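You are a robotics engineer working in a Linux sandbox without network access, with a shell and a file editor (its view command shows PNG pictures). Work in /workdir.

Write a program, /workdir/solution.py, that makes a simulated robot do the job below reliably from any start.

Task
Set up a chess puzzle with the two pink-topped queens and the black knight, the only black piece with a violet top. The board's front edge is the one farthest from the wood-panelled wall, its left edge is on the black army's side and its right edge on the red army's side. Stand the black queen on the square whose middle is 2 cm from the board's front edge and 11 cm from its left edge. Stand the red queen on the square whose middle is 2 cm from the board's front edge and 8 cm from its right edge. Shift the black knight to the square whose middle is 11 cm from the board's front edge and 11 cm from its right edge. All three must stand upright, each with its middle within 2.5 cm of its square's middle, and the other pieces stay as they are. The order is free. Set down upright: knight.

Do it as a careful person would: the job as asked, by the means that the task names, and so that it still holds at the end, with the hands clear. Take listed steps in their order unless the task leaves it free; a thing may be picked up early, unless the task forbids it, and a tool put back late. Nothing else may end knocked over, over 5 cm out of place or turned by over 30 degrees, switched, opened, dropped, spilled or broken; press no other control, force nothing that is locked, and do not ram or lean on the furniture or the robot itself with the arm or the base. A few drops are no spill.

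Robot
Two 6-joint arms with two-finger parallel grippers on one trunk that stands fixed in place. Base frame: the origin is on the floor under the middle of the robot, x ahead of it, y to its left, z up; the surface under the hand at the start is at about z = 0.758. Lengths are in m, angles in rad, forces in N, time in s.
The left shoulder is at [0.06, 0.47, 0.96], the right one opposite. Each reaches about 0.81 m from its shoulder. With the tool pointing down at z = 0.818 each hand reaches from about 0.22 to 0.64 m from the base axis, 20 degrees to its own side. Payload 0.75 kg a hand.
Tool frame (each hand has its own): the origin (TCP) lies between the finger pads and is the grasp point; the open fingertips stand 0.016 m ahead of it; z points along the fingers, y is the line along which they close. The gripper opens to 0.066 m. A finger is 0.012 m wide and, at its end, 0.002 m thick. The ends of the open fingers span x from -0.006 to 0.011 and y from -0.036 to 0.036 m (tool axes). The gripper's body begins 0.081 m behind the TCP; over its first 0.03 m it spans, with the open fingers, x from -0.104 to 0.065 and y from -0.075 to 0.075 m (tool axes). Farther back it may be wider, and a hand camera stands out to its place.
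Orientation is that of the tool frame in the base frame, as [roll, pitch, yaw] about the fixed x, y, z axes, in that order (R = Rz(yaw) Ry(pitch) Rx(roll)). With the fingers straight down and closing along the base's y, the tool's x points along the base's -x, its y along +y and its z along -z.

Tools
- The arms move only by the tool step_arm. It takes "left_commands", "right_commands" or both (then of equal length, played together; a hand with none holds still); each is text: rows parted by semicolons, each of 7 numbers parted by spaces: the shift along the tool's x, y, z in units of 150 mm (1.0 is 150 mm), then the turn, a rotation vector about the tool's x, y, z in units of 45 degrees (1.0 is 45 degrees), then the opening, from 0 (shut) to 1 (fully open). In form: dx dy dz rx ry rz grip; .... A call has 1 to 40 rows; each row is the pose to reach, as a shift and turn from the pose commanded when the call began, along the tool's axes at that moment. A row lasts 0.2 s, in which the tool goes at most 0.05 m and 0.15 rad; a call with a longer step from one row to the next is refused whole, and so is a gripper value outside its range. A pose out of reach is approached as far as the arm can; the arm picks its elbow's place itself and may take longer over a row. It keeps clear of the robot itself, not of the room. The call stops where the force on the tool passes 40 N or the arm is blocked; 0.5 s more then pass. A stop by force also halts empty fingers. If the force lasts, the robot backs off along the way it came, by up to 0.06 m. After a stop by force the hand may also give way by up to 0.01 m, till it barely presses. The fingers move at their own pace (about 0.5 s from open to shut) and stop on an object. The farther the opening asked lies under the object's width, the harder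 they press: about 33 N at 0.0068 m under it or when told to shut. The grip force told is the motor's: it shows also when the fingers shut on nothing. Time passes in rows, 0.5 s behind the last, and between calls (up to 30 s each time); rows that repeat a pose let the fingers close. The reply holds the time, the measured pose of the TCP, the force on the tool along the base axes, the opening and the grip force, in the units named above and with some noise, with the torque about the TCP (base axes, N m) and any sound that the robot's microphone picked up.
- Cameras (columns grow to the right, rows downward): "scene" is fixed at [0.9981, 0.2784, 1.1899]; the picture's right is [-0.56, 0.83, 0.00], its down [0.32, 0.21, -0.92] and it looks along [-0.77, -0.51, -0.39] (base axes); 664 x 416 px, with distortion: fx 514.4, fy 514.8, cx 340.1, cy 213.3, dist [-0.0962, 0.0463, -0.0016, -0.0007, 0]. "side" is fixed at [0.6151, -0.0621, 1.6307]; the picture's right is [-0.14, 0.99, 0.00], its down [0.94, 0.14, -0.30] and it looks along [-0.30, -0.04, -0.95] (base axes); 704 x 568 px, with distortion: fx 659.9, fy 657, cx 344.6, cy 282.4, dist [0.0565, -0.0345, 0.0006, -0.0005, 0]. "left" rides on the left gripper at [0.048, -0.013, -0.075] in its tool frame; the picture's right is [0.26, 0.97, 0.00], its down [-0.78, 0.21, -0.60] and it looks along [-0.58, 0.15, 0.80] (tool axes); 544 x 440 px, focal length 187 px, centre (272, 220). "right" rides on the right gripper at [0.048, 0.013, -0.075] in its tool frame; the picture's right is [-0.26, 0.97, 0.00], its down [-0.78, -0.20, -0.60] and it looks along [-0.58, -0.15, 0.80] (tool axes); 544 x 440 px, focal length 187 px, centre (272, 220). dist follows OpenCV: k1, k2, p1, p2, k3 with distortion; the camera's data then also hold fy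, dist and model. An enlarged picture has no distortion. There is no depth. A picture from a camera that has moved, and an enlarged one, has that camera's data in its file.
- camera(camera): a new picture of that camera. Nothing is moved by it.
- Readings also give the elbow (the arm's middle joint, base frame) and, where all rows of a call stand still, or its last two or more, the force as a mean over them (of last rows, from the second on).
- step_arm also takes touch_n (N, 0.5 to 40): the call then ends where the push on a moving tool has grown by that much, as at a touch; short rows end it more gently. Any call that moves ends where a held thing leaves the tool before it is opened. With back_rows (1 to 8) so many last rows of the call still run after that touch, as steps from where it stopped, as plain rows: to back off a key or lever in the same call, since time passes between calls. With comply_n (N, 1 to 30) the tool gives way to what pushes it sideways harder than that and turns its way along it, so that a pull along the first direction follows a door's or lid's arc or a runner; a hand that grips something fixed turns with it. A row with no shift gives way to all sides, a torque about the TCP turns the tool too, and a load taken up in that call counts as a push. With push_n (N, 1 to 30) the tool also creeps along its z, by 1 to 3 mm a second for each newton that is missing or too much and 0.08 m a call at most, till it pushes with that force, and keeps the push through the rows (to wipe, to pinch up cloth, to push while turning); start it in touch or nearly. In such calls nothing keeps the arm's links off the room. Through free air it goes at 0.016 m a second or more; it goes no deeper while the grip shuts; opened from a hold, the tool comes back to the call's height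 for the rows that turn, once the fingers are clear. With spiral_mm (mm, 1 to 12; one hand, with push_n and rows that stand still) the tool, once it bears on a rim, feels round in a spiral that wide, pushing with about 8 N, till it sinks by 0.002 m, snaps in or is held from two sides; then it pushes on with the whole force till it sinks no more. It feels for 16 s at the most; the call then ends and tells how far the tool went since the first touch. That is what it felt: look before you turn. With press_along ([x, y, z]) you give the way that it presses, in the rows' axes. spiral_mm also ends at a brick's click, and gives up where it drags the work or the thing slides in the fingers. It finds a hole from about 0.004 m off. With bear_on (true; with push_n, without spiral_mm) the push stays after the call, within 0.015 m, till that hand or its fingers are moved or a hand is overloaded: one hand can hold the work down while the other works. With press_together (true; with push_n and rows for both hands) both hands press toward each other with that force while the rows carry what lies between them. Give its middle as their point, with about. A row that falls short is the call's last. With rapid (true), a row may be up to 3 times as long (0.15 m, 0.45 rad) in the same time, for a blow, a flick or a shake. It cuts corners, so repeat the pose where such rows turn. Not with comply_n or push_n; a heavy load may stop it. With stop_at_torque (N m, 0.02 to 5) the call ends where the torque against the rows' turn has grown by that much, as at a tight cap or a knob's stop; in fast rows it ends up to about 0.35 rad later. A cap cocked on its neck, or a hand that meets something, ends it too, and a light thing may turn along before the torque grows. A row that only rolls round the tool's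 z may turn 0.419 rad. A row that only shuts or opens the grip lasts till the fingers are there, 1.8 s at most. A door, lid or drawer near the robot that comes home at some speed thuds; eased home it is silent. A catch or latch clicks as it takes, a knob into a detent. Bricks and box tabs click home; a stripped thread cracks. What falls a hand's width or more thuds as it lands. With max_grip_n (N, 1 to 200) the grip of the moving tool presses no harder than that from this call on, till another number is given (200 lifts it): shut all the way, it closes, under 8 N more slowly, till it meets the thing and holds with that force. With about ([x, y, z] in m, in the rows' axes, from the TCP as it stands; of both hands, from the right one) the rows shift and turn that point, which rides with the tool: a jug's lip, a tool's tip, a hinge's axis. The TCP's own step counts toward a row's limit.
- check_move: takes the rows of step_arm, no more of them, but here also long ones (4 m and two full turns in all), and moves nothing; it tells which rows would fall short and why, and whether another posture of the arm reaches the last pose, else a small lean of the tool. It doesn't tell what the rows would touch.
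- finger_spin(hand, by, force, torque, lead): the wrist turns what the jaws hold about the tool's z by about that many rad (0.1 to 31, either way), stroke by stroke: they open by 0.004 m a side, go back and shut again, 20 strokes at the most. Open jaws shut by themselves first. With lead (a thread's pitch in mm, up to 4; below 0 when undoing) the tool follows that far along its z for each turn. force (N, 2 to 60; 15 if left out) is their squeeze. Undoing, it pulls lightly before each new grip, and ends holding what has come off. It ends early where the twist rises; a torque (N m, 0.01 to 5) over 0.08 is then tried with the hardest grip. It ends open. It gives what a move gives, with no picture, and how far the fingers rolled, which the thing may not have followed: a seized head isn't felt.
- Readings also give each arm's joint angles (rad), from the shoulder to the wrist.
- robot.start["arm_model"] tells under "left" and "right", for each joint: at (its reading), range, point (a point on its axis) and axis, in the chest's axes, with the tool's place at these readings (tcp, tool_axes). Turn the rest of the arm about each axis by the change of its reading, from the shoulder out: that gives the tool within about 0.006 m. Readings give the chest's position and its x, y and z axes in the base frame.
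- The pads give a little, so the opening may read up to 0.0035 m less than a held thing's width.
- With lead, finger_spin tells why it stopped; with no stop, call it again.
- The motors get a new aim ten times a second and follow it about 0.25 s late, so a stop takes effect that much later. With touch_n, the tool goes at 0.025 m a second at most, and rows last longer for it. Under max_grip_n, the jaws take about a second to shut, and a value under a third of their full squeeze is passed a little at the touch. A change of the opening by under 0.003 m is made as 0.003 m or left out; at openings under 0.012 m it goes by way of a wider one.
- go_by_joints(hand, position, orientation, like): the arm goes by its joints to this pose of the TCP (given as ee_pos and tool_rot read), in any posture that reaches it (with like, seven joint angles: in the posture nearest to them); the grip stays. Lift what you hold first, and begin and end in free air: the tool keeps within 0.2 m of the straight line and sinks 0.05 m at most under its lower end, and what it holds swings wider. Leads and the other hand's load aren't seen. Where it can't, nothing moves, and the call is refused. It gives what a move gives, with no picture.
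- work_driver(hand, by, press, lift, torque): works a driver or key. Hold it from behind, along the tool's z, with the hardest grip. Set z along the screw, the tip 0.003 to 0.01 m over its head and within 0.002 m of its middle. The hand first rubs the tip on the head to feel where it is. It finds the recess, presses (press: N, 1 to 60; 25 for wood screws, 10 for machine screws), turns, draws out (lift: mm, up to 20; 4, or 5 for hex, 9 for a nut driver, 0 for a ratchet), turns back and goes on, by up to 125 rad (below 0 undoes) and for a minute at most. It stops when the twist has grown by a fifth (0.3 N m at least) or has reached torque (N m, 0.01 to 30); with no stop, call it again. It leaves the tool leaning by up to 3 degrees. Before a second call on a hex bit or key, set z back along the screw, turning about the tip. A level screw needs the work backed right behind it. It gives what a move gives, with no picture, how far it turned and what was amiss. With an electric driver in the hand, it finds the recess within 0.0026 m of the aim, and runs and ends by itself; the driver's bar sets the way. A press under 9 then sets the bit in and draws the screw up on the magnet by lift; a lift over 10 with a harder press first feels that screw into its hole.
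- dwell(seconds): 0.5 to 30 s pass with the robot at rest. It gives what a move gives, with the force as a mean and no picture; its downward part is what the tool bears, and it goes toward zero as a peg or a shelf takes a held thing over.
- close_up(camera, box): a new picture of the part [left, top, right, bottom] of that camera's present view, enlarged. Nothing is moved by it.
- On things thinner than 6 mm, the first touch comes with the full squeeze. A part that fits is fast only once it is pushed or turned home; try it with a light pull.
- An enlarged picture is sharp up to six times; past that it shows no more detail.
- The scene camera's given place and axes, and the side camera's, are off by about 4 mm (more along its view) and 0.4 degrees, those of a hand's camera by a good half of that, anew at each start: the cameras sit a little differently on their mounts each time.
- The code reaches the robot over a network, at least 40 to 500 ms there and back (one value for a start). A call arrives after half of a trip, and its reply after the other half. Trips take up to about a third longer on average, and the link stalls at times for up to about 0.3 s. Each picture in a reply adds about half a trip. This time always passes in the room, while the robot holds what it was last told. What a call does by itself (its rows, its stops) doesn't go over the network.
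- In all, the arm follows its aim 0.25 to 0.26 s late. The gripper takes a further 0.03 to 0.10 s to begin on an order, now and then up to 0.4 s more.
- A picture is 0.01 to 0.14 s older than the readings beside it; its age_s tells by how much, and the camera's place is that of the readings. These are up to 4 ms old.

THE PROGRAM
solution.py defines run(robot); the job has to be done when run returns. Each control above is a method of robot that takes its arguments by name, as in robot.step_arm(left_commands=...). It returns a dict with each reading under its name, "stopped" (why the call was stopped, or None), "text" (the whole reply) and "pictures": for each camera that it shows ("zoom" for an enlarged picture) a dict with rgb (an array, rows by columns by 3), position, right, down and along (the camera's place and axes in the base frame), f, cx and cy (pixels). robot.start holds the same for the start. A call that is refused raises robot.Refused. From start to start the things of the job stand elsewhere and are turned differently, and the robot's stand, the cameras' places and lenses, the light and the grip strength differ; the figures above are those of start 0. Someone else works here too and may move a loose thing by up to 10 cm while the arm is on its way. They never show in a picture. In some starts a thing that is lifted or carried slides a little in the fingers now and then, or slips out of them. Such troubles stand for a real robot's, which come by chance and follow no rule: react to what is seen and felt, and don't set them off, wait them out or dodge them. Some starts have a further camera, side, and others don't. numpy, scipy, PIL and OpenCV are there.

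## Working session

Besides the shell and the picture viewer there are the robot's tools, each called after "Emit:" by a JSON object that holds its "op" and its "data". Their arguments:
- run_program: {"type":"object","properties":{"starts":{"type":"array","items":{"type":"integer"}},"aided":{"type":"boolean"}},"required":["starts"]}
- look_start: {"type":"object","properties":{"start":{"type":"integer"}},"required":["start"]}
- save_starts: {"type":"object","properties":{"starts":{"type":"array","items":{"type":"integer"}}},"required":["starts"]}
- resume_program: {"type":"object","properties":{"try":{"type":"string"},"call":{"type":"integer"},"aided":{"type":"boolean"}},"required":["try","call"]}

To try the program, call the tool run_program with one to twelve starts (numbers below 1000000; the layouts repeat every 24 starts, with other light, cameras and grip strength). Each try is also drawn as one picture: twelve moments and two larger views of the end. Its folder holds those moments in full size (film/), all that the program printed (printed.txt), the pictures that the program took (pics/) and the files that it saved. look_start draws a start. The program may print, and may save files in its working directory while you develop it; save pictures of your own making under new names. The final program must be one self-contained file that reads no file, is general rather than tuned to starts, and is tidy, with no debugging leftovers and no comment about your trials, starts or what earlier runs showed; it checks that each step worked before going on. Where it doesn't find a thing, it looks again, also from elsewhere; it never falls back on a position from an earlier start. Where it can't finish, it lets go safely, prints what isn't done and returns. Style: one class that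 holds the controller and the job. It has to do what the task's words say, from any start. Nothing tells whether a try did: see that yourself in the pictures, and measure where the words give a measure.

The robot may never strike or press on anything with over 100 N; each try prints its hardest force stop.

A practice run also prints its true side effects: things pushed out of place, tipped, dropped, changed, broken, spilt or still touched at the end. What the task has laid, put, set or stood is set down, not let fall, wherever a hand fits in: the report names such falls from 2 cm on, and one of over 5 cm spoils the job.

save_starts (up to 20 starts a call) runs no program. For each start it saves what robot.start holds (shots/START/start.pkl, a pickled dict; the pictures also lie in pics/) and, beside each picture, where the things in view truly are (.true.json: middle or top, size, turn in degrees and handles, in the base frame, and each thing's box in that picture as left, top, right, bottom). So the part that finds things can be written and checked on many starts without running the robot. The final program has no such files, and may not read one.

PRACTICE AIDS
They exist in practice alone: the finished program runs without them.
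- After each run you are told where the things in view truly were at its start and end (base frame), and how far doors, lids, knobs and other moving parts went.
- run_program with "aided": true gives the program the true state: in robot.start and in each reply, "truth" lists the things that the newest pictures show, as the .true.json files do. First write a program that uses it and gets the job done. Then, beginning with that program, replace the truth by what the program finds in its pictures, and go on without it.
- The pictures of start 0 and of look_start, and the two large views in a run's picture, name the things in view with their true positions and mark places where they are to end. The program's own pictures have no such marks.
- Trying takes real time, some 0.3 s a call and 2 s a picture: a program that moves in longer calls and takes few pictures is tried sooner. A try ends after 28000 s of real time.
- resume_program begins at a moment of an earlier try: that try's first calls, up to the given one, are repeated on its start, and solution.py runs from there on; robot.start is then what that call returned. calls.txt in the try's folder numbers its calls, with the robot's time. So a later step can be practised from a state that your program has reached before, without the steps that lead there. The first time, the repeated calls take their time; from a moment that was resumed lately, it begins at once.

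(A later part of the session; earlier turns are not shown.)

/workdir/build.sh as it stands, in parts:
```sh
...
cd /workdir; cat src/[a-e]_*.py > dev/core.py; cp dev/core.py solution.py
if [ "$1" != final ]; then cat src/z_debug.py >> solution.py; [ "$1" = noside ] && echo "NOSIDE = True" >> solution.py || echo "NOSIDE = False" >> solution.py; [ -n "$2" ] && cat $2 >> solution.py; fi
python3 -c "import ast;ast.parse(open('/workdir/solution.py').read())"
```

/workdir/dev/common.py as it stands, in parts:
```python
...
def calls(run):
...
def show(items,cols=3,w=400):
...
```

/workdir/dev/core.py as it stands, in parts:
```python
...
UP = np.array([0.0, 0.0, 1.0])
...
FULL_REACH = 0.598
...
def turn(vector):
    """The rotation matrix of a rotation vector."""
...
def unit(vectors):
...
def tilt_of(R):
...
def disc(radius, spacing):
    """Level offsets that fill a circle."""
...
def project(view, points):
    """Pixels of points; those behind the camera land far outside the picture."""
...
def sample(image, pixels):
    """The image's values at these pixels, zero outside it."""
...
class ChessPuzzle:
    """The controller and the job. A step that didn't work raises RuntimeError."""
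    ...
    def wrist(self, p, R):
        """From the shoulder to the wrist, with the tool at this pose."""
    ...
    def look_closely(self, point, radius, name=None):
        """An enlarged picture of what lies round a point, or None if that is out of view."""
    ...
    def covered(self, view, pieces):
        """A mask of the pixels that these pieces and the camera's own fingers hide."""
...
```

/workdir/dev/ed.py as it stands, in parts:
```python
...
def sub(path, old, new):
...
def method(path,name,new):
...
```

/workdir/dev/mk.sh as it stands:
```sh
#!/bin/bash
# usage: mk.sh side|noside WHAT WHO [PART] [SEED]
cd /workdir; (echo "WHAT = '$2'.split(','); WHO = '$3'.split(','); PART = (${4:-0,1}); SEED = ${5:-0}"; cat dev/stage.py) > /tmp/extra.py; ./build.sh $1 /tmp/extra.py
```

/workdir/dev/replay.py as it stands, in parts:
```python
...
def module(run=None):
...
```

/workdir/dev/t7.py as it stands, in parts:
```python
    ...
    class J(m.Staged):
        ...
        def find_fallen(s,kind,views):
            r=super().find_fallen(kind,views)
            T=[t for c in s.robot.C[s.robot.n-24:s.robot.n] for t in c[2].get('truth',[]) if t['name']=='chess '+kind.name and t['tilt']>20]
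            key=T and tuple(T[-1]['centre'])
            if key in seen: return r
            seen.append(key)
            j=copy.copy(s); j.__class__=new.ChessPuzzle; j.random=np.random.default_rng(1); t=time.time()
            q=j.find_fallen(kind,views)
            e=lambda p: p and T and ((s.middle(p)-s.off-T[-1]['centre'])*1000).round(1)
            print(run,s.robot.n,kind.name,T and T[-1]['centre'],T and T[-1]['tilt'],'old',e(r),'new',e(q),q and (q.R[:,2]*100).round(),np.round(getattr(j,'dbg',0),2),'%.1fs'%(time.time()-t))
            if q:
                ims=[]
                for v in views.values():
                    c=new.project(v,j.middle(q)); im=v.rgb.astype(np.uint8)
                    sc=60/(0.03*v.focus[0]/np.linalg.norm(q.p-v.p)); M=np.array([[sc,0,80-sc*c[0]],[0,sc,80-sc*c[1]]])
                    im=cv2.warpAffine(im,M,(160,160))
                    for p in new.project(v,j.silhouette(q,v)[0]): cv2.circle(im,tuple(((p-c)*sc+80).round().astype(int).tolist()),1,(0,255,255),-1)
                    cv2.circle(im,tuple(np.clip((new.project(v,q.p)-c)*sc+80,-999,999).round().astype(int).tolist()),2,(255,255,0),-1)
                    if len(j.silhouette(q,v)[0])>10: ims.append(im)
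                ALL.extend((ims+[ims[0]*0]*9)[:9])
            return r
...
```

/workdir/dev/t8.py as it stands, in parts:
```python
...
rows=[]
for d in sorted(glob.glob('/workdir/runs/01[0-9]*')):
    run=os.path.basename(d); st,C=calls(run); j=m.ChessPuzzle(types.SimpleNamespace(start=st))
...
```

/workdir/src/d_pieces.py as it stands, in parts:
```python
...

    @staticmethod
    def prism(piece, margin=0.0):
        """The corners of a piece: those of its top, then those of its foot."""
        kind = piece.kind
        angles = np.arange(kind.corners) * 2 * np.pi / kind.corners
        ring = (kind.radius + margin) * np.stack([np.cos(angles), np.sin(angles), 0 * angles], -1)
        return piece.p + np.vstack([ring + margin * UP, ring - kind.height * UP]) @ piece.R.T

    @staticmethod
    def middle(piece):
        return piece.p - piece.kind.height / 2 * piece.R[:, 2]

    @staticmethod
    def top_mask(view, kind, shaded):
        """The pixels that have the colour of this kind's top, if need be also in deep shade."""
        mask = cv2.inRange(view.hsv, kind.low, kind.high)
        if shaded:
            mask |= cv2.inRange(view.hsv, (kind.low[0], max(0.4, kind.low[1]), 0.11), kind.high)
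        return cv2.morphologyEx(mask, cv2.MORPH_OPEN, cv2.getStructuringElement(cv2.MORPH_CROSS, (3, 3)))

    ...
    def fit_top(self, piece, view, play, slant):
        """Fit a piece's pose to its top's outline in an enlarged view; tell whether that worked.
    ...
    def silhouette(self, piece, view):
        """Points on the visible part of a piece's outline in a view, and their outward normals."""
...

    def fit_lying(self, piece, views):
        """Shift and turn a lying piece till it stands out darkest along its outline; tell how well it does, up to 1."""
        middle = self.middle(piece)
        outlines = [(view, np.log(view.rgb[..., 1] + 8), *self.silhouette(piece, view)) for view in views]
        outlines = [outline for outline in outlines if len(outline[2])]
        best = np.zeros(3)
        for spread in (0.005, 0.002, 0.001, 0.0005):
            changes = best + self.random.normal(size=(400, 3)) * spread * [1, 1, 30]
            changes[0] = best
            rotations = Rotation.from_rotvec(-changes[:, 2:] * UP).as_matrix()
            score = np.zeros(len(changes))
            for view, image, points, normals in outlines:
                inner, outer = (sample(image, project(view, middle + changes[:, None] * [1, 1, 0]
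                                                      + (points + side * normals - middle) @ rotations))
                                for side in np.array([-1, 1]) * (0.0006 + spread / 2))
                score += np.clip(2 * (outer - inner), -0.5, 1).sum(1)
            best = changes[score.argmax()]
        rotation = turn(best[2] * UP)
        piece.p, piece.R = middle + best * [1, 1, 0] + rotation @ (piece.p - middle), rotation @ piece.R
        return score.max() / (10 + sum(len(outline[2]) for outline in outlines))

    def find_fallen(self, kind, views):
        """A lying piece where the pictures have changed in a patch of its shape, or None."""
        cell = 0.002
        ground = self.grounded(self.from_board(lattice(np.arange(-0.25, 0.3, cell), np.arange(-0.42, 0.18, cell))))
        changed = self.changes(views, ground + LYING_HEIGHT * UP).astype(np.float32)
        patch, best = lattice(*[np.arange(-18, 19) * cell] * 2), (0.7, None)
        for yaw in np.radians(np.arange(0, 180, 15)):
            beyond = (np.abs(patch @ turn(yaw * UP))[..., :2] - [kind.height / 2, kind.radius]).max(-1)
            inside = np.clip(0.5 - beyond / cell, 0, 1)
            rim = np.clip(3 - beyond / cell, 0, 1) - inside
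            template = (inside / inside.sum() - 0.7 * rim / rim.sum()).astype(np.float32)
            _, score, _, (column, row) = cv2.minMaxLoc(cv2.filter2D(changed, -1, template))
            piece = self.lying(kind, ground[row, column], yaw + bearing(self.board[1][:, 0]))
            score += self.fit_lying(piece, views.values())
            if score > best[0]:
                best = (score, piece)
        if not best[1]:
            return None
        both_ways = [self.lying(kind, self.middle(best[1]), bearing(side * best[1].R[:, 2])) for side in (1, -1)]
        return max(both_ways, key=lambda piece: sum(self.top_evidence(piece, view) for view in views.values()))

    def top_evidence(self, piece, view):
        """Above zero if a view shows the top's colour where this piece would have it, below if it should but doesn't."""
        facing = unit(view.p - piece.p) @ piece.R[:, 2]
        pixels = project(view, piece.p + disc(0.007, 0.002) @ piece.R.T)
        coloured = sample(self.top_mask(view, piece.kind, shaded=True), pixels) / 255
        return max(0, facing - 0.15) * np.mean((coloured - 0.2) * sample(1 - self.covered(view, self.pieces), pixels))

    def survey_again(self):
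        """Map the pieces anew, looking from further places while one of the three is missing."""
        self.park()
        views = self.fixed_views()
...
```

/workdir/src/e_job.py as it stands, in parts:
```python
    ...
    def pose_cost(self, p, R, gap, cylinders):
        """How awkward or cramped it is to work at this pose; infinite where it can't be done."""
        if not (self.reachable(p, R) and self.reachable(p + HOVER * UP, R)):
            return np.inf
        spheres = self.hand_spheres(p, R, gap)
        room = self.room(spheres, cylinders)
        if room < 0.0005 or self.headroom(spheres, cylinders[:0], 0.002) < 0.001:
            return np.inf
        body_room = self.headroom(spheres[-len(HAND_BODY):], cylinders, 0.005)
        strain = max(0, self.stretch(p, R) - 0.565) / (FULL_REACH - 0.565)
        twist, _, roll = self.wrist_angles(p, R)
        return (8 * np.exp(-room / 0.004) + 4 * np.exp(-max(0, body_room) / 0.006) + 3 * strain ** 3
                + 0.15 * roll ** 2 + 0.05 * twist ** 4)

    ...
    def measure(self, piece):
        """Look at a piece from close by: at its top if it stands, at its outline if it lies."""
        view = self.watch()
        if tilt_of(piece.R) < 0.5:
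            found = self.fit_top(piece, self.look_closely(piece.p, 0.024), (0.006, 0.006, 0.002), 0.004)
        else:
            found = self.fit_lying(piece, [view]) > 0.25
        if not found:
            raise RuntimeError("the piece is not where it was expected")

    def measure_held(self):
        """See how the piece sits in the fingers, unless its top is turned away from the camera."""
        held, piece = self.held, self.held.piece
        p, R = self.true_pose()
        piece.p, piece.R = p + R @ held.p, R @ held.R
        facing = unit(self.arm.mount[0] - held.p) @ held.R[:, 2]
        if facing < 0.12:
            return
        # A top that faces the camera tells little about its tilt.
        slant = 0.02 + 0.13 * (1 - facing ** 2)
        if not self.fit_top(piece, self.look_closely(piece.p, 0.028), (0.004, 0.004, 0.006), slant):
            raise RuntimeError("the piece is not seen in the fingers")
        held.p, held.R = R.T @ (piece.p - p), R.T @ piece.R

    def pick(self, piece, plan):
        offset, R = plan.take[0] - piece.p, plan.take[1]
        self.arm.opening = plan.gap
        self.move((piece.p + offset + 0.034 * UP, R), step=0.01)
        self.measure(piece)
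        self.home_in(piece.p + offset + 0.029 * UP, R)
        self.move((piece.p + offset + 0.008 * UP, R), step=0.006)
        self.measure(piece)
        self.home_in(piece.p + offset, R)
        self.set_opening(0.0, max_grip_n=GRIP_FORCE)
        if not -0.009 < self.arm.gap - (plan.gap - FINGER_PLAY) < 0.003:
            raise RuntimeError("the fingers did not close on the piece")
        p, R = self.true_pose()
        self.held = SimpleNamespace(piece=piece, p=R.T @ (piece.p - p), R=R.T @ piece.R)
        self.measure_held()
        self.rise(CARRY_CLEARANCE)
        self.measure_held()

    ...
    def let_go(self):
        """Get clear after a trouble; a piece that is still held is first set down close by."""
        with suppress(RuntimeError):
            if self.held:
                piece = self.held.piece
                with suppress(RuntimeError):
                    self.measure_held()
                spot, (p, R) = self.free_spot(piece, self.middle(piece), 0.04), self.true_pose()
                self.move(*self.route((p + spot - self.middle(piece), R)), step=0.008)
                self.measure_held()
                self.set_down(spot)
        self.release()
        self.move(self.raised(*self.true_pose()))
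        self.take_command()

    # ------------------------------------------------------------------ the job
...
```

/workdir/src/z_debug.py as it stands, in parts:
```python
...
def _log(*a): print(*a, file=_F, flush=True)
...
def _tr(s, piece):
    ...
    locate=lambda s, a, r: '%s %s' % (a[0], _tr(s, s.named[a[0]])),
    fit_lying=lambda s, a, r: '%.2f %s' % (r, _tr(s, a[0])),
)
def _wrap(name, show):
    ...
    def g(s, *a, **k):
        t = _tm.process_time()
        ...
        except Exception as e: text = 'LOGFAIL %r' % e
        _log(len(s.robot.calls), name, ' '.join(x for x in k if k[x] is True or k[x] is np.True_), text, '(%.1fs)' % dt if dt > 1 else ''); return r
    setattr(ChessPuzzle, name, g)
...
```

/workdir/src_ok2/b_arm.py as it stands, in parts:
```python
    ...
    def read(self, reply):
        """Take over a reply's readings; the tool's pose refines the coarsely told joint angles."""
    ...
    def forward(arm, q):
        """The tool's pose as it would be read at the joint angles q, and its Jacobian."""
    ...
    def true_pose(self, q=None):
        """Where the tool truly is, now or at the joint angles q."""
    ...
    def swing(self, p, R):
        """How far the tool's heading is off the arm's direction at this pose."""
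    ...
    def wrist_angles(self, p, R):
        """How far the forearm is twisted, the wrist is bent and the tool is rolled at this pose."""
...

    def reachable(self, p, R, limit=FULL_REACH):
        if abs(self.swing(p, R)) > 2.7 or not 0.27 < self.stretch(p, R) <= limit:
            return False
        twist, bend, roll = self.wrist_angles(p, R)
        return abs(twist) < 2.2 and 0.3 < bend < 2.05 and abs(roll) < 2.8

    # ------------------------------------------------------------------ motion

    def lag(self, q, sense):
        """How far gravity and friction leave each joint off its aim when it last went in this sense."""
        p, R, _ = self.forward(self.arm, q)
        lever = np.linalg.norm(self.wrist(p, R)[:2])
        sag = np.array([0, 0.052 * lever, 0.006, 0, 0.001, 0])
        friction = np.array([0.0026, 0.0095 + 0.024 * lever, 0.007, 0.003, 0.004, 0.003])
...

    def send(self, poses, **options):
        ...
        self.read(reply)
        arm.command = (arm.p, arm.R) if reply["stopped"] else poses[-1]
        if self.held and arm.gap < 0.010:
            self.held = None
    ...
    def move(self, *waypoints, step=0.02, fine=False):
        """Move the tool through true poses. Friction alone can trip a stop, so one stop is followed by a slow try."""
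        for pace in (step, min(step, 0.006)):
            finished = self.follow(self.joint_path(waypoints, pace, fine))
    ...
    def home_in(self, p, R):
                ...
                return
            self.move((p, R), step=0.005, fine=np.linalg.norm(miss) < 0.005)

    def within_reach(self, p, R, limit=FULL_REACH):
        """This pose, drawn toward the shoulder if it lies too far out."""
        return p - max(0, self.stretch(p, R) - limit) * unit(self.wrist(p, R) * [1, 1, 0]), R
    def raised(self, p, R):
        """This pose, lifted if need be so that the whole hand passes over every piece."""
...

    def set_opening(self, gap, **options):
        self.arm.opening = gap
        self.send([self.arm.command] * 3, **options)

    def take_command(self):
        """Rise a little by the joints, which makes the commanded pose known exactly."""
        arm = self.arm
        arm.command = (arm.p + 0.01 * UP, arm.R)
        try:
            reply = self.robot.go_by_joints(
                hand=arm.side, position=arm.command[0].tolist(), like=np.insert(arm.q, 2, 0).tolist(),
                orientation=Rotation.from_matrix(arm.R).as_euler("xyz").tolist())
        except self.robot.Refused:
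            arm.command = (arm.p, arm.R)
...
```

View /workdir/view/s.png

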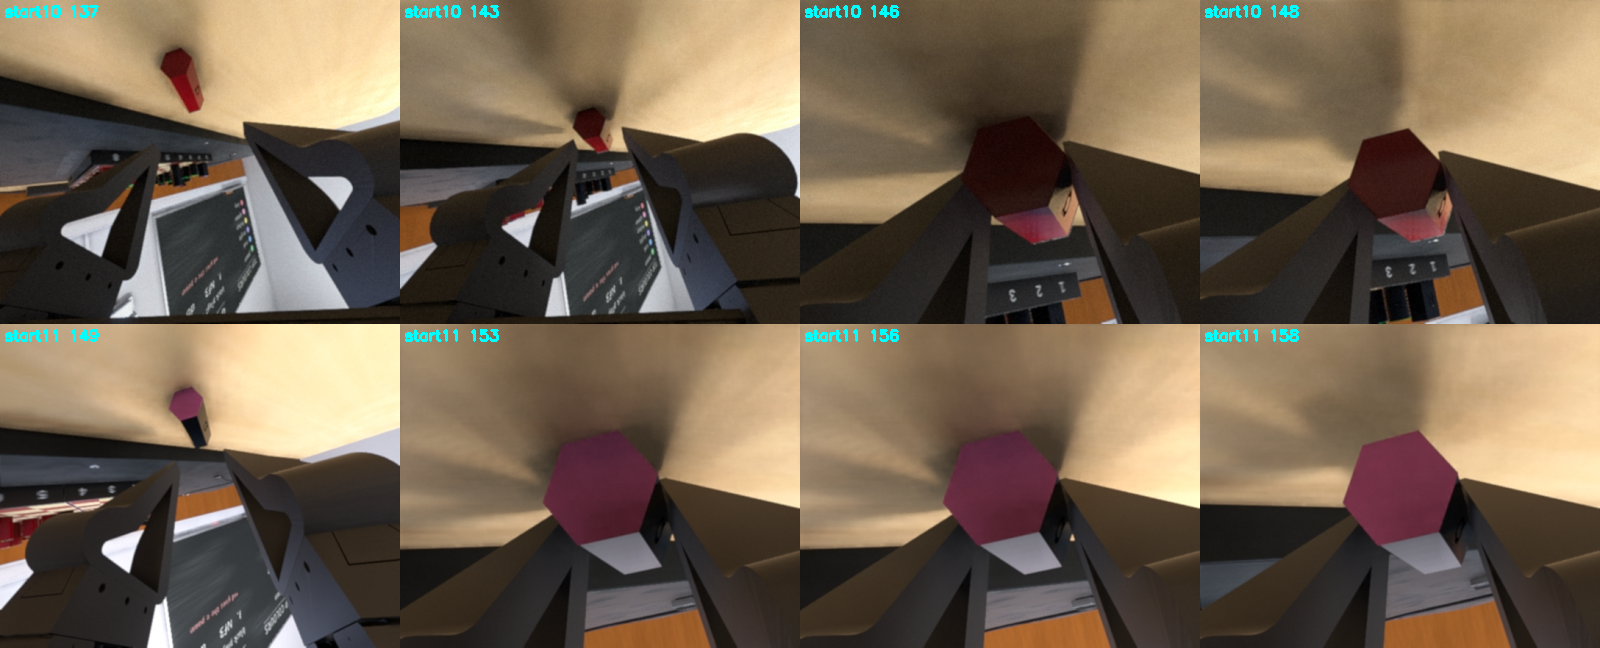

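```bash
cd /workdir/dev && grep -A14 STOP ../runs/016_start13/log.txt | grep -E "STOP|move|let_go" | cut -c1-120; grep -A8 "move RAISED" ../runs/016_start13/log.txt | cut -c1-120; python3 - <<'E'
from replay import *
m=module()
for run in ('016_start12','016_start13'):
    st,C=calls(run)
    for n,(name,k,r) in enumerate(C):
        if r.get('stopped'):
            s='left' if 'left_commands' in k else 'right'
            p=[c for c in C[:n] if c[0]=='step_arm'][-1][2]
            print(n+1,p[s+'_ee_pos'],p[s+'_force'],'->',r[s+'_ee_pos'],r[s+'_force'],r[s+'_finger_gap'],k[s+'_commands'][:62]); 
print(C[162][2]['text'][:100], [l for l in C[162][2]['text'].split('\n') if 'stop' in l])
E
sed -i 's/            if q:$/            if q:\n                for sd in (1,-1): print(np.round([j.top_evidence(j.lying(kind,j.middle(q),new.bearing(sd*q.R[:,2])),v) for v in views.values()],2))/' t7.py; sed -i 's/if key in seen: return r/if key in seen or len(seen)>=int(os.environ.get("M",9)): return r/' t7.py; M=1 python3 t7.py 016_start10 016_start11 016_start13
```

```text
   STOP 163 stopped in row 3 (left hand): the force on the tool passed its limit at 40 N (the readings are from after th
164 move  [509.8  -4.8 772.9] hd -71 lean 24 str 581 err [ 1.8 -2.7 11.3] gap 45.1 
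166 move  [521.2  29.7 772.9] hd -96 lean 24 str 592 err [ 3.9 -4.4 14.3] gap 45.1 
168 move  [520.9  30.  762.9] hd -96 lean 25 str 587 err [ 2.6 -3.2 10.6] gap 45.1 
169 move  [520.8  30.1 756.8] hd -96 lean 26 str 583 err [ 0.8 -2.8  5.6] gap 45.1 
170 move  [520.8  30.3 756.4] hd -96 lean 27 str 582 err [ 2.4 -3.9 14.1] gap 45.1 
   STOP 297 stopped in row 7 (right hand): the force on the tool passed its limit at 40 N (the readings are from after t
297 move RAISED the arm did not get where it was sent
298 move  [494.7   5.7 794.5] hd -5 lean 52 str 572 err [ 0.1  2.2 14.4] gap 34.8 
300 move  [494.8   7.9 876.3] hd -5 lean 52 str 571 err [ 0.8  0.8 14.9] gap 34.8 
301 let_go   
302 move  [ 279.4 -265.6 1109.7] hd 43 lean 9 str 446 err [-1.8 -0.9  0.6] gap 34.8 
305 move  [ 581.8 -243.2  971.1] hd 23 lean 12 str 572 err [-1.1 -1.8 -1.8] gap 65.5 
307 move  [ 616.2 -309.1  930.1] hd 53 lean 15 str 567 err [-0.8  0.1 -1.5] gap 65.5 
309 move  [ 634.8 -205.9  930.8] hd 25 lean 24 str 577 err [ 1.2 -0.6 -1.1] gap 65.5 
311 move  [ 567.6 -145.   927.7] hd 51 lean 18 str 573 err [-0.3  2.2  3.5] gap 65.5 
297 move RAISED the arm did not get where it was sent
297 advance RAISED the arm did not get where it was sent
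298 move  [494.7   5.7 794.5] hd -5 lean 52 str 572 err [ 0.1  2.2 14.4] gap 34.8 
300 move  [494.8   7.9 876.3] hd -5 lean 52 str 571 err [ 0.8  0.8 14.9] gap 34.8 
301 let_go   
302 move  [ 279.4 -265.6 1109.7] hd 43 lean 9 str 446 err [-1.8 -0.9  0.6] gap 34.8 
305 move  [ 581.8 -243.2  971.1] hd 23 lean 12 str 572 err [-1.1 -1.8 -1.8] gap 65.5 
306 register  right [-0.  -0.1 -0.1] [-0.  0. -0.] 
307 move  [ 616.2 -309.1  930.1] hd 53 lean 15 str 567 err [-0.8  0.1 -1.5] gap 65.5 
75 [0.5344, -0.0402, 0.8285] [25.9, 30.1, -3.7] -> [0.5343, -0.04, 0.827] [14.7, 17.9, 0.3] 0.0297 0.000000 0.000000 0.000000 0.000000 0.000000 0.000000 0.000000
78 [0.5343, -0.04, 0.827] [14.7, 17.9, 0.3] -> [0.5407, -0.0423, 0.8204] [-17.7, -21.5, 0.5] 0.0 -0.016952 -0.015270 -0.023496 0.003085 -0.013822 0.005973 0.00
81 [0.5436, -0.0384, 0.8775] [-9.3, -10.3, -2.3] -> [0.5438, -0.0366, 0.8985] [13.9, 17.9, 3.2] 0.0 -0.104080 -0.107073 -0.212219 0.001109 -0.072006 0.036461 0.00
163 [0.5013, -0.0399, 0.7706] [10.9, -12.7, -6.0] -> [0.5007, -0.0382, 0.7713] [1.7, -1.5, 1.4] 0.0451 -0.000661 -0.002451 -0.021761 0.000850 0.002465 -0.001301 0.00
297 [0.496, 0.0242, 0.7663] [-12.1, -17.8, 10.4] -> [0.4916, 0.0208, 0.7664] [8.0, 15.1, -2.4] 0.034 0.154412 -0.120258 0.004174 0.020477 0.042966 -0.047402 0.5378
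t: 297.7
left_ee_pos: [0.5007, -0.0382, 0.7713]
left_tool_rot: [-3.131, 0.434, 2.309]
left_force: [1 ['stops so far: 1, the hardest at 40 N', 'stopped in row 3 (left hand): the force on the tool passed its limit at 40 N (the readings are from after the stop); the commanded pose is now the measured one']
016_start10 135 queen [0.386, -0.093, 0.749] 90 old [1.1 1.6 0. ] new [1.1 1.7 0. ] [-97. -25.   0.] 0 0.7s
[ 0.   -0.    0.    0.    0.    0.    0.   -0.   -0.   -0.03  0.    0.   -0.   -0.03]
[-0.04 -0.04  0.   -0.    0.    0.    0.   -0.    0.   -0.    0.    0.   -0.   -0.  ]
016_start11 102 queen [0.473, 0.013, 0.749] 90 old [ 0.4  1.2 -0. ] new [ 0.   1.6 -0. ] [-92.  39.   0.] 0 0.7s
[ 0.   -0.   -0.    0.    0.   -0.    0.   -0.   -0.   -0.02 -0.    0.    0.02 -0.  ]
[-0.02 -0.02 -0.03  0.    0.   -0.02 -0.   -0.   -0.   -0.   -0.    0.   -0.   -0.  ]
016_start13 102 queen [0.502, -0.041, 0.749] 90 old [-0.6  0.6  0. ] new [-0.6  0.6  0. ] [-72. -69.   0.] 0 0.9s
[-0.   -0.   -0.02 -0.03  0.    0.01 -0.   -0.01 -0.01 -0.05 -0.01 -0.06  0.    0.02]
[-0.12 -0.12 -0.   -0.    0.   -0.   -0.   -0.   -0.   -0.   -0.   -0.   -0.   -0.  ]
```

View /workdir/view/s.png

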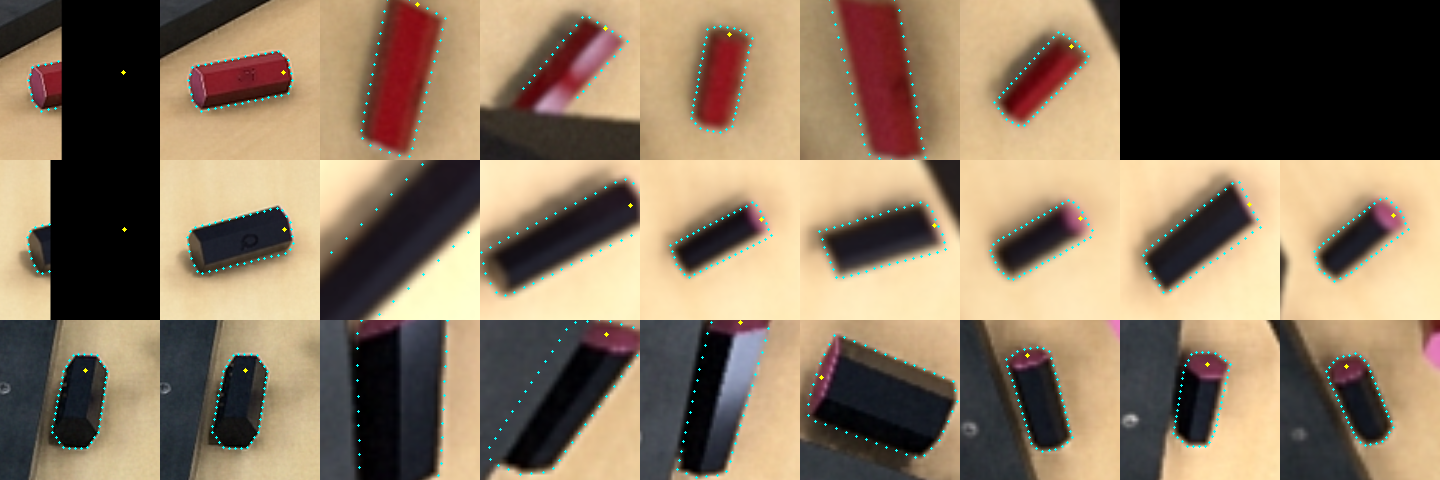

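```bash
cd /workdir/dev && cat > /tmp/e.py <<'E'
import sys; sys.path.insert(0,'/workdir/dev')
from ed import *
method('d_pieces.py','top_mask','')
method('d_pieces.py','blobs','''
    @staticmethod
    def blobs(view, kind, shaded=False):
        """The outlines of the patches that have the colour of this kind's top, if need be also in deep shade."""
        mask = cv2.inRange(view.hsv, kind.low, kind.high)
        if shaded:
            mask |= cv2.inRange(view.hsv, (kind.low[0], max(0.4, kind.low[1]), 0.11), kind.high)
        mask = cv2.morphologyEx(mask, cv2.MORPH_OPEN, cv2.getStructuringElement(cv2.MORPH_CROSS, (3, 3)))
        outlines = cv2.findContours(mask, cv2.RETR_EXTERNAL, cv2.CHAIN_APPROX_NONE)[0]
        return [outline[:, 0].astype(float) for outline in outlines if cv2.contourArea(outline) >= 10]
''')
method('d_pieces.py','top_evidence','''
    def top_evidence(self, piece, view):
        """Above zero if a view shows a lying piece's top at the end where it is thought to be, below if it doesn't."""
        low, high = piece.kind.low, piece.kind.high
        facing = unit(view.p - piece.p) @ piece.R[:, 2]
        pixels = project(view, piece.p + disc(0.007, 0.002) @ piece.R.T)
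        # Lit from the ground, the top is darker and warmer than on a standing piece.
        coloured = sample(cv2.inRange(view.hsv, (low[0], 0.3, 0.11), (high[0] + 12, high[1] + 0.04, 1)), pixels) / 255
        return max(0, facing - 0.15) * np.mean((coloured - 0.3) * sample(1 - self.covered(view, self.pieces), pixels))
''')
method('d_pieces.py','fit_lying','''
    def fit_lying(self, piece, views, play):
        """Shift and turn a lying piece till its outline stands out darkest; tell how well it does, up to 1."""
        middle, scale = self.middle(piece), np.array([1, 1, 30])
        outlines = [(view, np.log(view.rgb[..., 1] + 8), *self.silhouette(piece, view)) for view in views]
        outlines = [outline for outline in outlines if len(outline[2])]
        best = np.zeros(3)
        for spread in play * np.array([1, 0.4, 0.2, 0.1]):
            changes = best + self.random.normal(size=(400, 3)) * spread * scale
            changes[0] = best
            middles = middle + changes[:, None] * [1, 1, 0]
            rotations = Rotation.from_rotvec(-changes[:, 2:] * UP).as_matrix()
            score = -((changes / (play * scale)) ** 2).sum(1)
            for view, image, points, normals in outlines:
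                inner, outer = (sample(image, project(view, middles + (points + side * normals - middle) @ rotations))
                                for side in np.array([-1, 1]) * (0.0006 + spread / 2))
                score += np.clip(2 * (outer - inner), -0.5, 1).sum(1)
            best = changes[score.argmax()]
        rotation = turn(best[2] * UP)
        piece.p, piece.R = middle + best * [1, 1, 0] + rotation @ (piece.p - middle), rotation @ piece.R
        return score.max() / (10 + sum(len(outline[2]) for outline in outlines))
''')
sub('d_pieces.py',"self.fit_lying(piece, views.values())","self.fit_lying(piece, views.values(), 0.005)")
sub('e_job.py',"self.fit_lying(piece, [view]) > 0.25","self.fit_lying(piece, [view], 0.0015) > 0.15")
sub('e_job.py',"""        if not self.fit_top(piece, self.look_closely(piece.p, 0.028), (0.004, 0.004, 0.006), slant):
            raise RuntimeError("the piece is not seen in the fingers")
        held.p, held.R = R.T @ (piece.p - p), R.T @ piece.R
""","""        if self.fit_top(piece, self.look_closely(piece.p, 0.028), (0.004, 0.004, 0.006), slant):
            held.p, held.R = R.T @ (piece.p - p), R.T @ piece.R
        elif tilt_of(piece.R) < 0.5:
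            raise RuntimeError("the piece is not seen in the fingers")
""")
sub('b_arm.py',"""        arm.command = (arm.p, arm.R) if reply["stopped"] else poses[-1]
""","""        arm.command = poses[-1]
        if reply["stopped"]:
            self.take_command()
""")
sub('b_arm.py',"""friction


    def send""","""friction

    def send""")
method('b_arm.py','take_command','''
    def take_command(self):
        """Aim the joints so that the arm stays where it is, which makes the commanded pose known exactly."""
        arm = self.arm
        p, R = arm.command = self.forward(arm, arm.q - self.lag(arm.q, 0))[:2]
        with suppress(self.robot.Refused):
            self.read(self.robot.go_by_joints(hand=arm.side, position=p.tolist(), like=np.insert(arm.q, 2, 0).tolist(),
                                              orientation=Rotation.from_matrix(R).as_euler("xyz").tolist()))
''')
method('b_arm.py','set_opening','''
    def set_opening(self, gap, **options):
        self.arm.opening = gap
        if not any(self.send([self.arm.command] * 3, **options) for _ in range(3)):
            raise RuntimeError("the fingers were stopped")
''')
sub('b_arm.py','''"""Move the tool through true poses. Friction alone can trip a stop, so one stop is followed by a slow try."""
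        for pace in (step, min(step, 0.006)):''','''"""Move the tool through true poses. Friction alone can trip a stop, so slower tries follow one."""
        for pace in np.minimum(step, [step, 0.006, 0.004]):''')
sub('z_debug.py',"    fit_lying=lambda s, a, r: '%.2f %s' % (r, _tr(s, a[0])),","    fit_lying=lambda s, a, r: '%.2f %s' % (r, _tr(s, a[0])) if a[2] < 0.003 else None,")
sub('z_debug.py',"        _log(len(s.robot.calls), name, ' '.join","        if name == 'fit_lying' and text is None: return r\n        _log(len(s.robot.calls), name, ' '.join")
E
python3 /tmp/e.py; cd ..; dev/mk.sh noside tip "black queen,red queen" 0,1 1; python3 dev/lint.py; cd dev;  M=1 python3 t7.py 016_start10 016_start11 016_start13 015_start8; awk '$1>=201 && $1<=297' ../runs/016_start13/log.txt | grep -E "plan|RAISED|set_op|route|advance" | cut -c1-150;  awk '$1>=290 && $1<=297' ../runs/016_start13/log.txt | cut -c1-150
```

```text
undefined set() set() unused set() long [841, 1214, 1248, 1346] lines 1466
016_start10 135 queen [0.386, -0.093, 0.749] 90 old [1.1 1.6 0. ] new [0.9 1.6 0. ] [97. 24.  0.] 0 0.7s
[ 0.13  0.13  0.    0.    0.    0.    0.   -0.    0.   -0.    0.    0.   -0.   -0.  ]
[ 0.   -0.    0.    0.    0.    0.    0.   -0.   -0.   -0.04  0.    0.   -0.   -0.04]
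016_start11 102 queen [0.473, 0.013, 0.749] 90 old [ 0.4  1.2 -0. ] new [ 0.3  0.6 -0. ] [-92.  39.   0.] 0 0.9s
[ 0.   -0.    0.    0.    0.   -0.    0.   -0.   -0.    0.01 -0.    0.    0.12 -0.  ]
[-0.04 -0.04 -0.05  0.    0.   -0.04 -0.   -0.   -0.   -0.   -0.    0.   -0.   -0.  ]
016_start13 102 queen [0.502, -0.041, 0.749] 90 old [-0.6  0.6  0. ] new [-0.7  0.5  0. ] [-72. -70.   0.] 0 1.0s
[-0.   -0.    0.08  0.12  0.    0.06  0.02  0.06  0.28  0.15  0.02  0.23  0.06  0.31]
[-0.18 -0.18 -0.   -0.    0.   -0.   -0.   -0.   -0.   -0.   -0.   -0.   -0.   -0.  ]
015_start8 79 knight [0.593, -0.199, 0.787] 90 old [-4.2 -6.1  0. ] new [-0.2  1.4  0. ] [  0. 100.   0.] 0 0.8s
[ 0.08  0.06  0.    0.   -0.   -0.   -0.    0.03 -0.    0.    0.15  0.    0.16 -0.  ]
[-0.   -0.   -0.02  0.   -0.   -0.   -0.   -0.    0.    0.   -0.    0.   -0.    0.  ]
201 plan  None 
202 plan  take [514.7  28.2 756.6] hd -5 lean 44 str 535 put [522.1  38.4 767. ] hd 84 lean -46 str 560 cost 2.0 gap 36 
204 plan  take [514.   27.9 756.6] hd -5 lean 44 str 536 put [522.1  38.4 767. ] hd 84 lean -46 str 560 cost 2.0 gap 36 
217 set_opening  gap 12.2 
217 advance RAISED the fingers did not close on the piece
218 set_opening  gap 29.2 
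249 plan  take [431.7 -31.7 775.2] hd 66 lean 3 str 570 put [ 537.3 -170.5  813.2] hd 54 lean 3 str 561 cost 0.2 gap 36 (2.5s)
252 plan  take [431.8 -31.  775.2] hd 66 lean 3 str 571 put [ 537.3 -170.5  813.2] hd 54 lean 3 str 561 cost 0.2 gap 36 (2.5s)
267 set_opening  gap 17.0 
270 route  n 31 z [789. 789. 789. 807. 807. 807. 827. 827.] 
284 set_opening  gap 34.0 
287 advance  red queen (6.7s)
287 plan  take [512.6  24.8 755.4] hd -5 lean 53 str 596 put [489.8   6.1 768.7] hd -180 lean -37 str 572 cost 4.3 gap 36 
289 plan  take [510.9  25.7 755.4] hd -5 lean 53 str 597 put [489.8   6.1 768.7] hd -180 lean -37 str 572 cost 4.5 gap 36 
297 move RAISED the arm did not get where it was sent
297 advance RAISED the arm did not get where it was sent
290 move  [510.9  25.7 789.4] hd -5 lean 53 str 594 err [-2.2 -1.4  1.3] gap 34.0 
291 register  None 
291 watch  31 
291 fit_lying  0.51 mid [519.7  24.9 746.5] tilt 90.0 | err [-3.3 -0.1 -2.5] true tilt 90 
292 move  [511.6  25.8 784.4] hd -5 lean 53 str 594 err [-3.9 -2.6  2. ] gap 34.0 
293 move  [511.6  25.8 784.4] hd -5 lean 53 str 594 err [-3.1 -4.8 -1.6] gap 34.0 
294 move  [511.6  25.8 784.4] hd -5 lean 53 str 594 err [-4.2 -6.3 -6.6] gap 34.0 
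295 move  [511.6  25.8 784.4] hd -5 lean 53 str 594 err [ -6.6  -8.5 -12.4] gap 34.0 
297 move RAISED the arm did not get where it was sent
297 advance RAISED the arm did not get where it was sent
```

```bash
cd /workdir/dev && awk '$1>=203 && $1<=218' ../runs/016_start13/log.txt | grep -vE "watch" | cut -c1-150; python3 - <<'E'
from replay import *
import glob,collections,re
cnt=collections.Counter(); ex={}
for d in sorted(glob.glob('/workdir/runs/01[0-9]*')):
    run=os.path.basename(d); st,C=calls(run)
    for n,(name,k,r) in enumerate(C):
        for l in r['text'].split('\n'):
            if not re.match(r'(t:|left_|right_|chest|stops so)',l):
                key=re.sub(r'[-\d.]+','#',l)[:80]; cnt[key]+=1; ex.setdefault(key,[]).append((run[1:3]+run[9:],n+1,l[:260]))
for k,v in cnt.items(): print(v,ex[k][0][2],[e[:2] for e in ex[k][:12]] if v<60 else '')
show([('016_start13',[204,206,211,291])],cols=4,w=400)
E
```

```text
203 move  [514.7  28.2 801.6] hd -5 lean 44 str 532 err [ 2.7 -3.2 15.6] gap 62.2 
204 register  left [-0.4 -0.1 -0.1] [-0.1  0.  -0.1] 
204 fit_lying  0.67 mid [520.5  27.3 746.5] tilt 90.0 | err [-2.5 -1.7 -2.5] true tilt 90 
204 plan  take [514.   27.9 756.6] hd -5 lean 44 str 536 put [522.1  38.4 767. ] hd 84 lean -46 str 560 cost 2.0 gap 36 
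205 move  [514.   27.9 790.6] hd -5 lean 44 str 533 err [ 2.5 -3.1 14.7] gap 35.2 
206 register  None 
206 fit_lying  0.61 mid [520.2  27.4 746.5] tilt 90.0 | err [-2.8 -1.6 -2.5] true tilt 90 
207 move  [513.7  27.9 785.6] hd -5 lean 44 str 533 err [ 2.5 -2.5 12.3] gap 35.2 
208 move  [513.7  27.9 785.6] hd -5 lean 44 str 533 err [ 1.6 -3.1 11.2] gap 35.2 
209 move  [513.7  27.9 785.6] hd -5 lean 44 str 533 err [ 2.  -4.  12.2] gap 35.2 
210 move  [513.7  27.9 785.6] hd -5 lean 44 str 533 err [ 2.7 -2.7 11.8] gap 35.2 
211 move  [513.7  27.9 764.6] hd -5 lean 44 str 535 err [ 3.8 -4.8 15. ] gap 35.2 
212 register  None 
212 fit_lying  0.56 mid [519.4  27.4 746.5] tilt 90.0 | err [-3.6 -1.6 -2.5] true tilt 90 
213 move  [512.9  27.9 756.6] hd -5 lean 44 str 535 err [ 2.1 -3.3 12.4] gap 35.2 
214 move  [512.9  27.9 756.6] hd -5 lean 44 str 535 err [ 2.3 -4.  13.4] gap 35.2 
215 move  [512.9  27.9 756.6] hd -5 lean 44 str 535 err [ 2.2 -3.3 12.3] gap 35.2 
216 move  [512.9  27.9 756.6] hd -5 lean 44 str 535 err [ 2.4 -3.8 12.3] gap 35.2 
217 set_opening  gap 12.2 
217 advance RAISED the fingers did not close on the piece
218 set_opening  gap 29.2 
78 left joints allow a turn about the tool's z of: [2.967, -2.967] 
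2867 right joints allow a turn about the tool's z of: [2.967, -2.967] 
1765 taken 
1481 1.67 times; it has an f, cx and cy of its own 
4 stopped in row 1 (right hand): the force on the tool passed its limit at 40 N (the readings are from after the stop); the commanded pose is now the measured one [('1612', 75), ('1612', 78), ('1612', 81), ('1613', 297)]
1 stopped in row 3 (left hand): the force on the tool passed its limit at 40 N (the readings are from after the stop); the commanded pose is now the measured one [('1613', 163)]
3 right hand out of reach, approached as far as the arm can: row 4 (row 4: joint 2 at its end (1 is at the shoulder); short by 0.004 m and 0.0 rad) [('1613', 292), ('1613', 295), ('1613', 296)]
```

View /workdir/view/s.png

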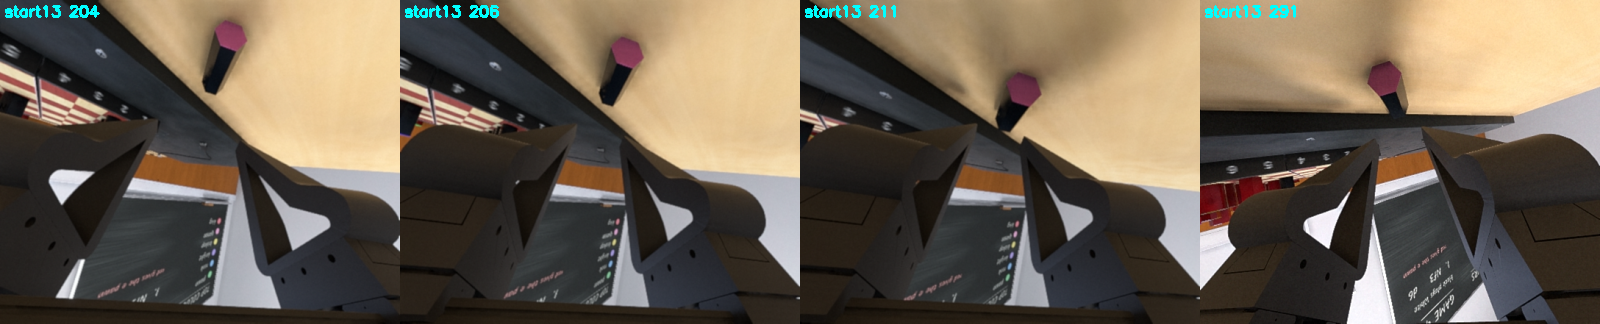

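```bash
cd /workdir/dev && python3 - <<'E'
from replay import *
m=module()
st,C=calls('016_start13'); print(st['arm_model']['right']['range'])
j=m.ChessPuzzle(types.SimpleNamespace(start=st))
for n in (10,40,60,65,255,288,290,292,293,295):
    j.read(C[n-1][2]); w=j.wrist(j.arm.p,j.arm.R); d=np.linalg.norm(w)
    e=np.arcsin(w[2]/d)+np.arccos(d/j.arm.length); print(n,j.arm.q.round(2),round(d,3),round(e,3),round(e+j.arm.q[1],3))
import glob
for d in sorted(glob.glob('/workdir/runs/01[0-3]*')):
    st,C=calls(os.path.basename(d)); print(max(c[2].get('right_joint angles',[0,0])[1] for c in C),end=' ')
print(C[0][2].keys())
E
```

```text
[[-3.05433, 3.05433], [-1.81514, 1.22173], [0.0, 0.0], [0.03491, 3.10669], [-3.05433, 3.05433], [-1.8326, 2.19911], [-3.05433, 3.05433]]Traceback (most recent call last):
  File "<stdin>", line 6, in <module>
  File "/workdir/dev/core.py", line 228, in read
    arm.p = np.array(reply[f"{side}_ee_pos"])
                     ~~~~~^^^^^^^^^^^^^^^^^^
KeyError: 'left_ee_pos'
```

```bash
cd /workdir/dev && python3 - <<'E'
from replay import *
m=module()
st,C=calls('016_start13')
j=m.ChessPuzzle(types.SimpleNamespace(start=st))
for n in (10,11,40,60,65,255,288,290,292,293,295):
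    if C[n-1][0]!='step_arm': continue
    j.read(C[n-1][2]); w=j.wrist(j.arm.p,j.arm.R); d=np.linalg.norm(w)
    e=np.arcsin(w[2]/d)+np.arccos(d/j.arm.length); print(n,j.arm.q.round(2),round(d,3),round(e,3),round(e+j.arm.q[1],3))
import glob
for d in sorted(glob.glob('/workdir/runs/01[0-3]*')):
    st,C=calls(os.path.basename(d)); print(max(c[2].get('right_joint angles',[0,0])[1] for c in C),end=' ')
E
```

```text
11 [ 0.41  0.64  0.92 -0.    1.37 -0.  ] 0.566 0.734 1.377
40 [ 0.47  0.96  0.89  0.22  0.83 -0.59] 0.57 0.414 1.379
288 [ 1.07  1.21  0.65 -1.05  1.05  1.56] 0.59 0.166 1.377
290 [ 1.08  1.23  0.65 -1.05  1.04  1.58] 0.591 0.148 1.374
292 [ 1.08  1.23  0.66 -1.05  1.04  1.59] 0.589 0.152 1.379
293 [ 1.07  1.23  0.66 -1.06  1.04  1.59] 0.59 0.144 1.376
295 [ 1.07  1.23  0.69 -1.06  1.03  1.6 ] 0.587 0.144 1.377
1.026 1.079 0.998 1.087 1.035 1.047 1.061 1.134 1.018 1.049 1.023 1.044 1.002 1.098 1.045 1.002 1.096 1.037 1.134 1.031 1.044 1.056 
```

```bash
cd /workdir/dev && cat > /tmp/e.py <<'E'
import sys; sys.path.insert(0,'/workdir/dev')
from ed import *
method('b_arm.py','reachable','''
    def reachable(self, p, R, limit=FULL_REACH):
        stretch = self.stretch(p, R)
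        if abs(self.swing(p, R)) > 2.7 or not 0.27 < stretch <= limit:
            return False
        upper_arm_slope = np.arcsin(unit(self.wrist(p, R))[2]) + np.arccos(min(1, stretch / self.arm.length))
        twist, bend, roll = self.wrist_angles(p, R)
        return upper_arm_slope > 0.19 and abs(twist) < 2.2 and 0.3 < bend < 2.05 and abs(roll) < 2.8
''')
sub('b_arm.py',"""        if reply["stopped"]:
            self.take_command()""","""        if reply["stopped"] or "out of reach" in reply["text"]:
            self.take_command()""")
sub('b_arm.py',"""            self.move((p, R), step=0.005, fine=np.linalg.norm(miss) < 0.005)
""","""            self.move((p, R), step=0.005, fine=np.linalg.norm(miss) < 0.005)
        if np.linalg.norm(self.true_pose()[0] - p) > 0.005:
            raise RuntimeError("the hand did not settle at the piece")
""")
sub('e_job.py',"""        self.move(self.raised(*self.true_pose()))
        self.take_command()
""","""        self.move(self.raised(*self.true_pose()))
""")
E
python3 /tmp/e.py; cd ..; dev/mk.sh noside tip "black queen,red queen" 0,1 1; python3 dev/lint.py
```

```text
undefined set() set() unused set() long [845, 1218, 1252, 1350] lines 1469
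```

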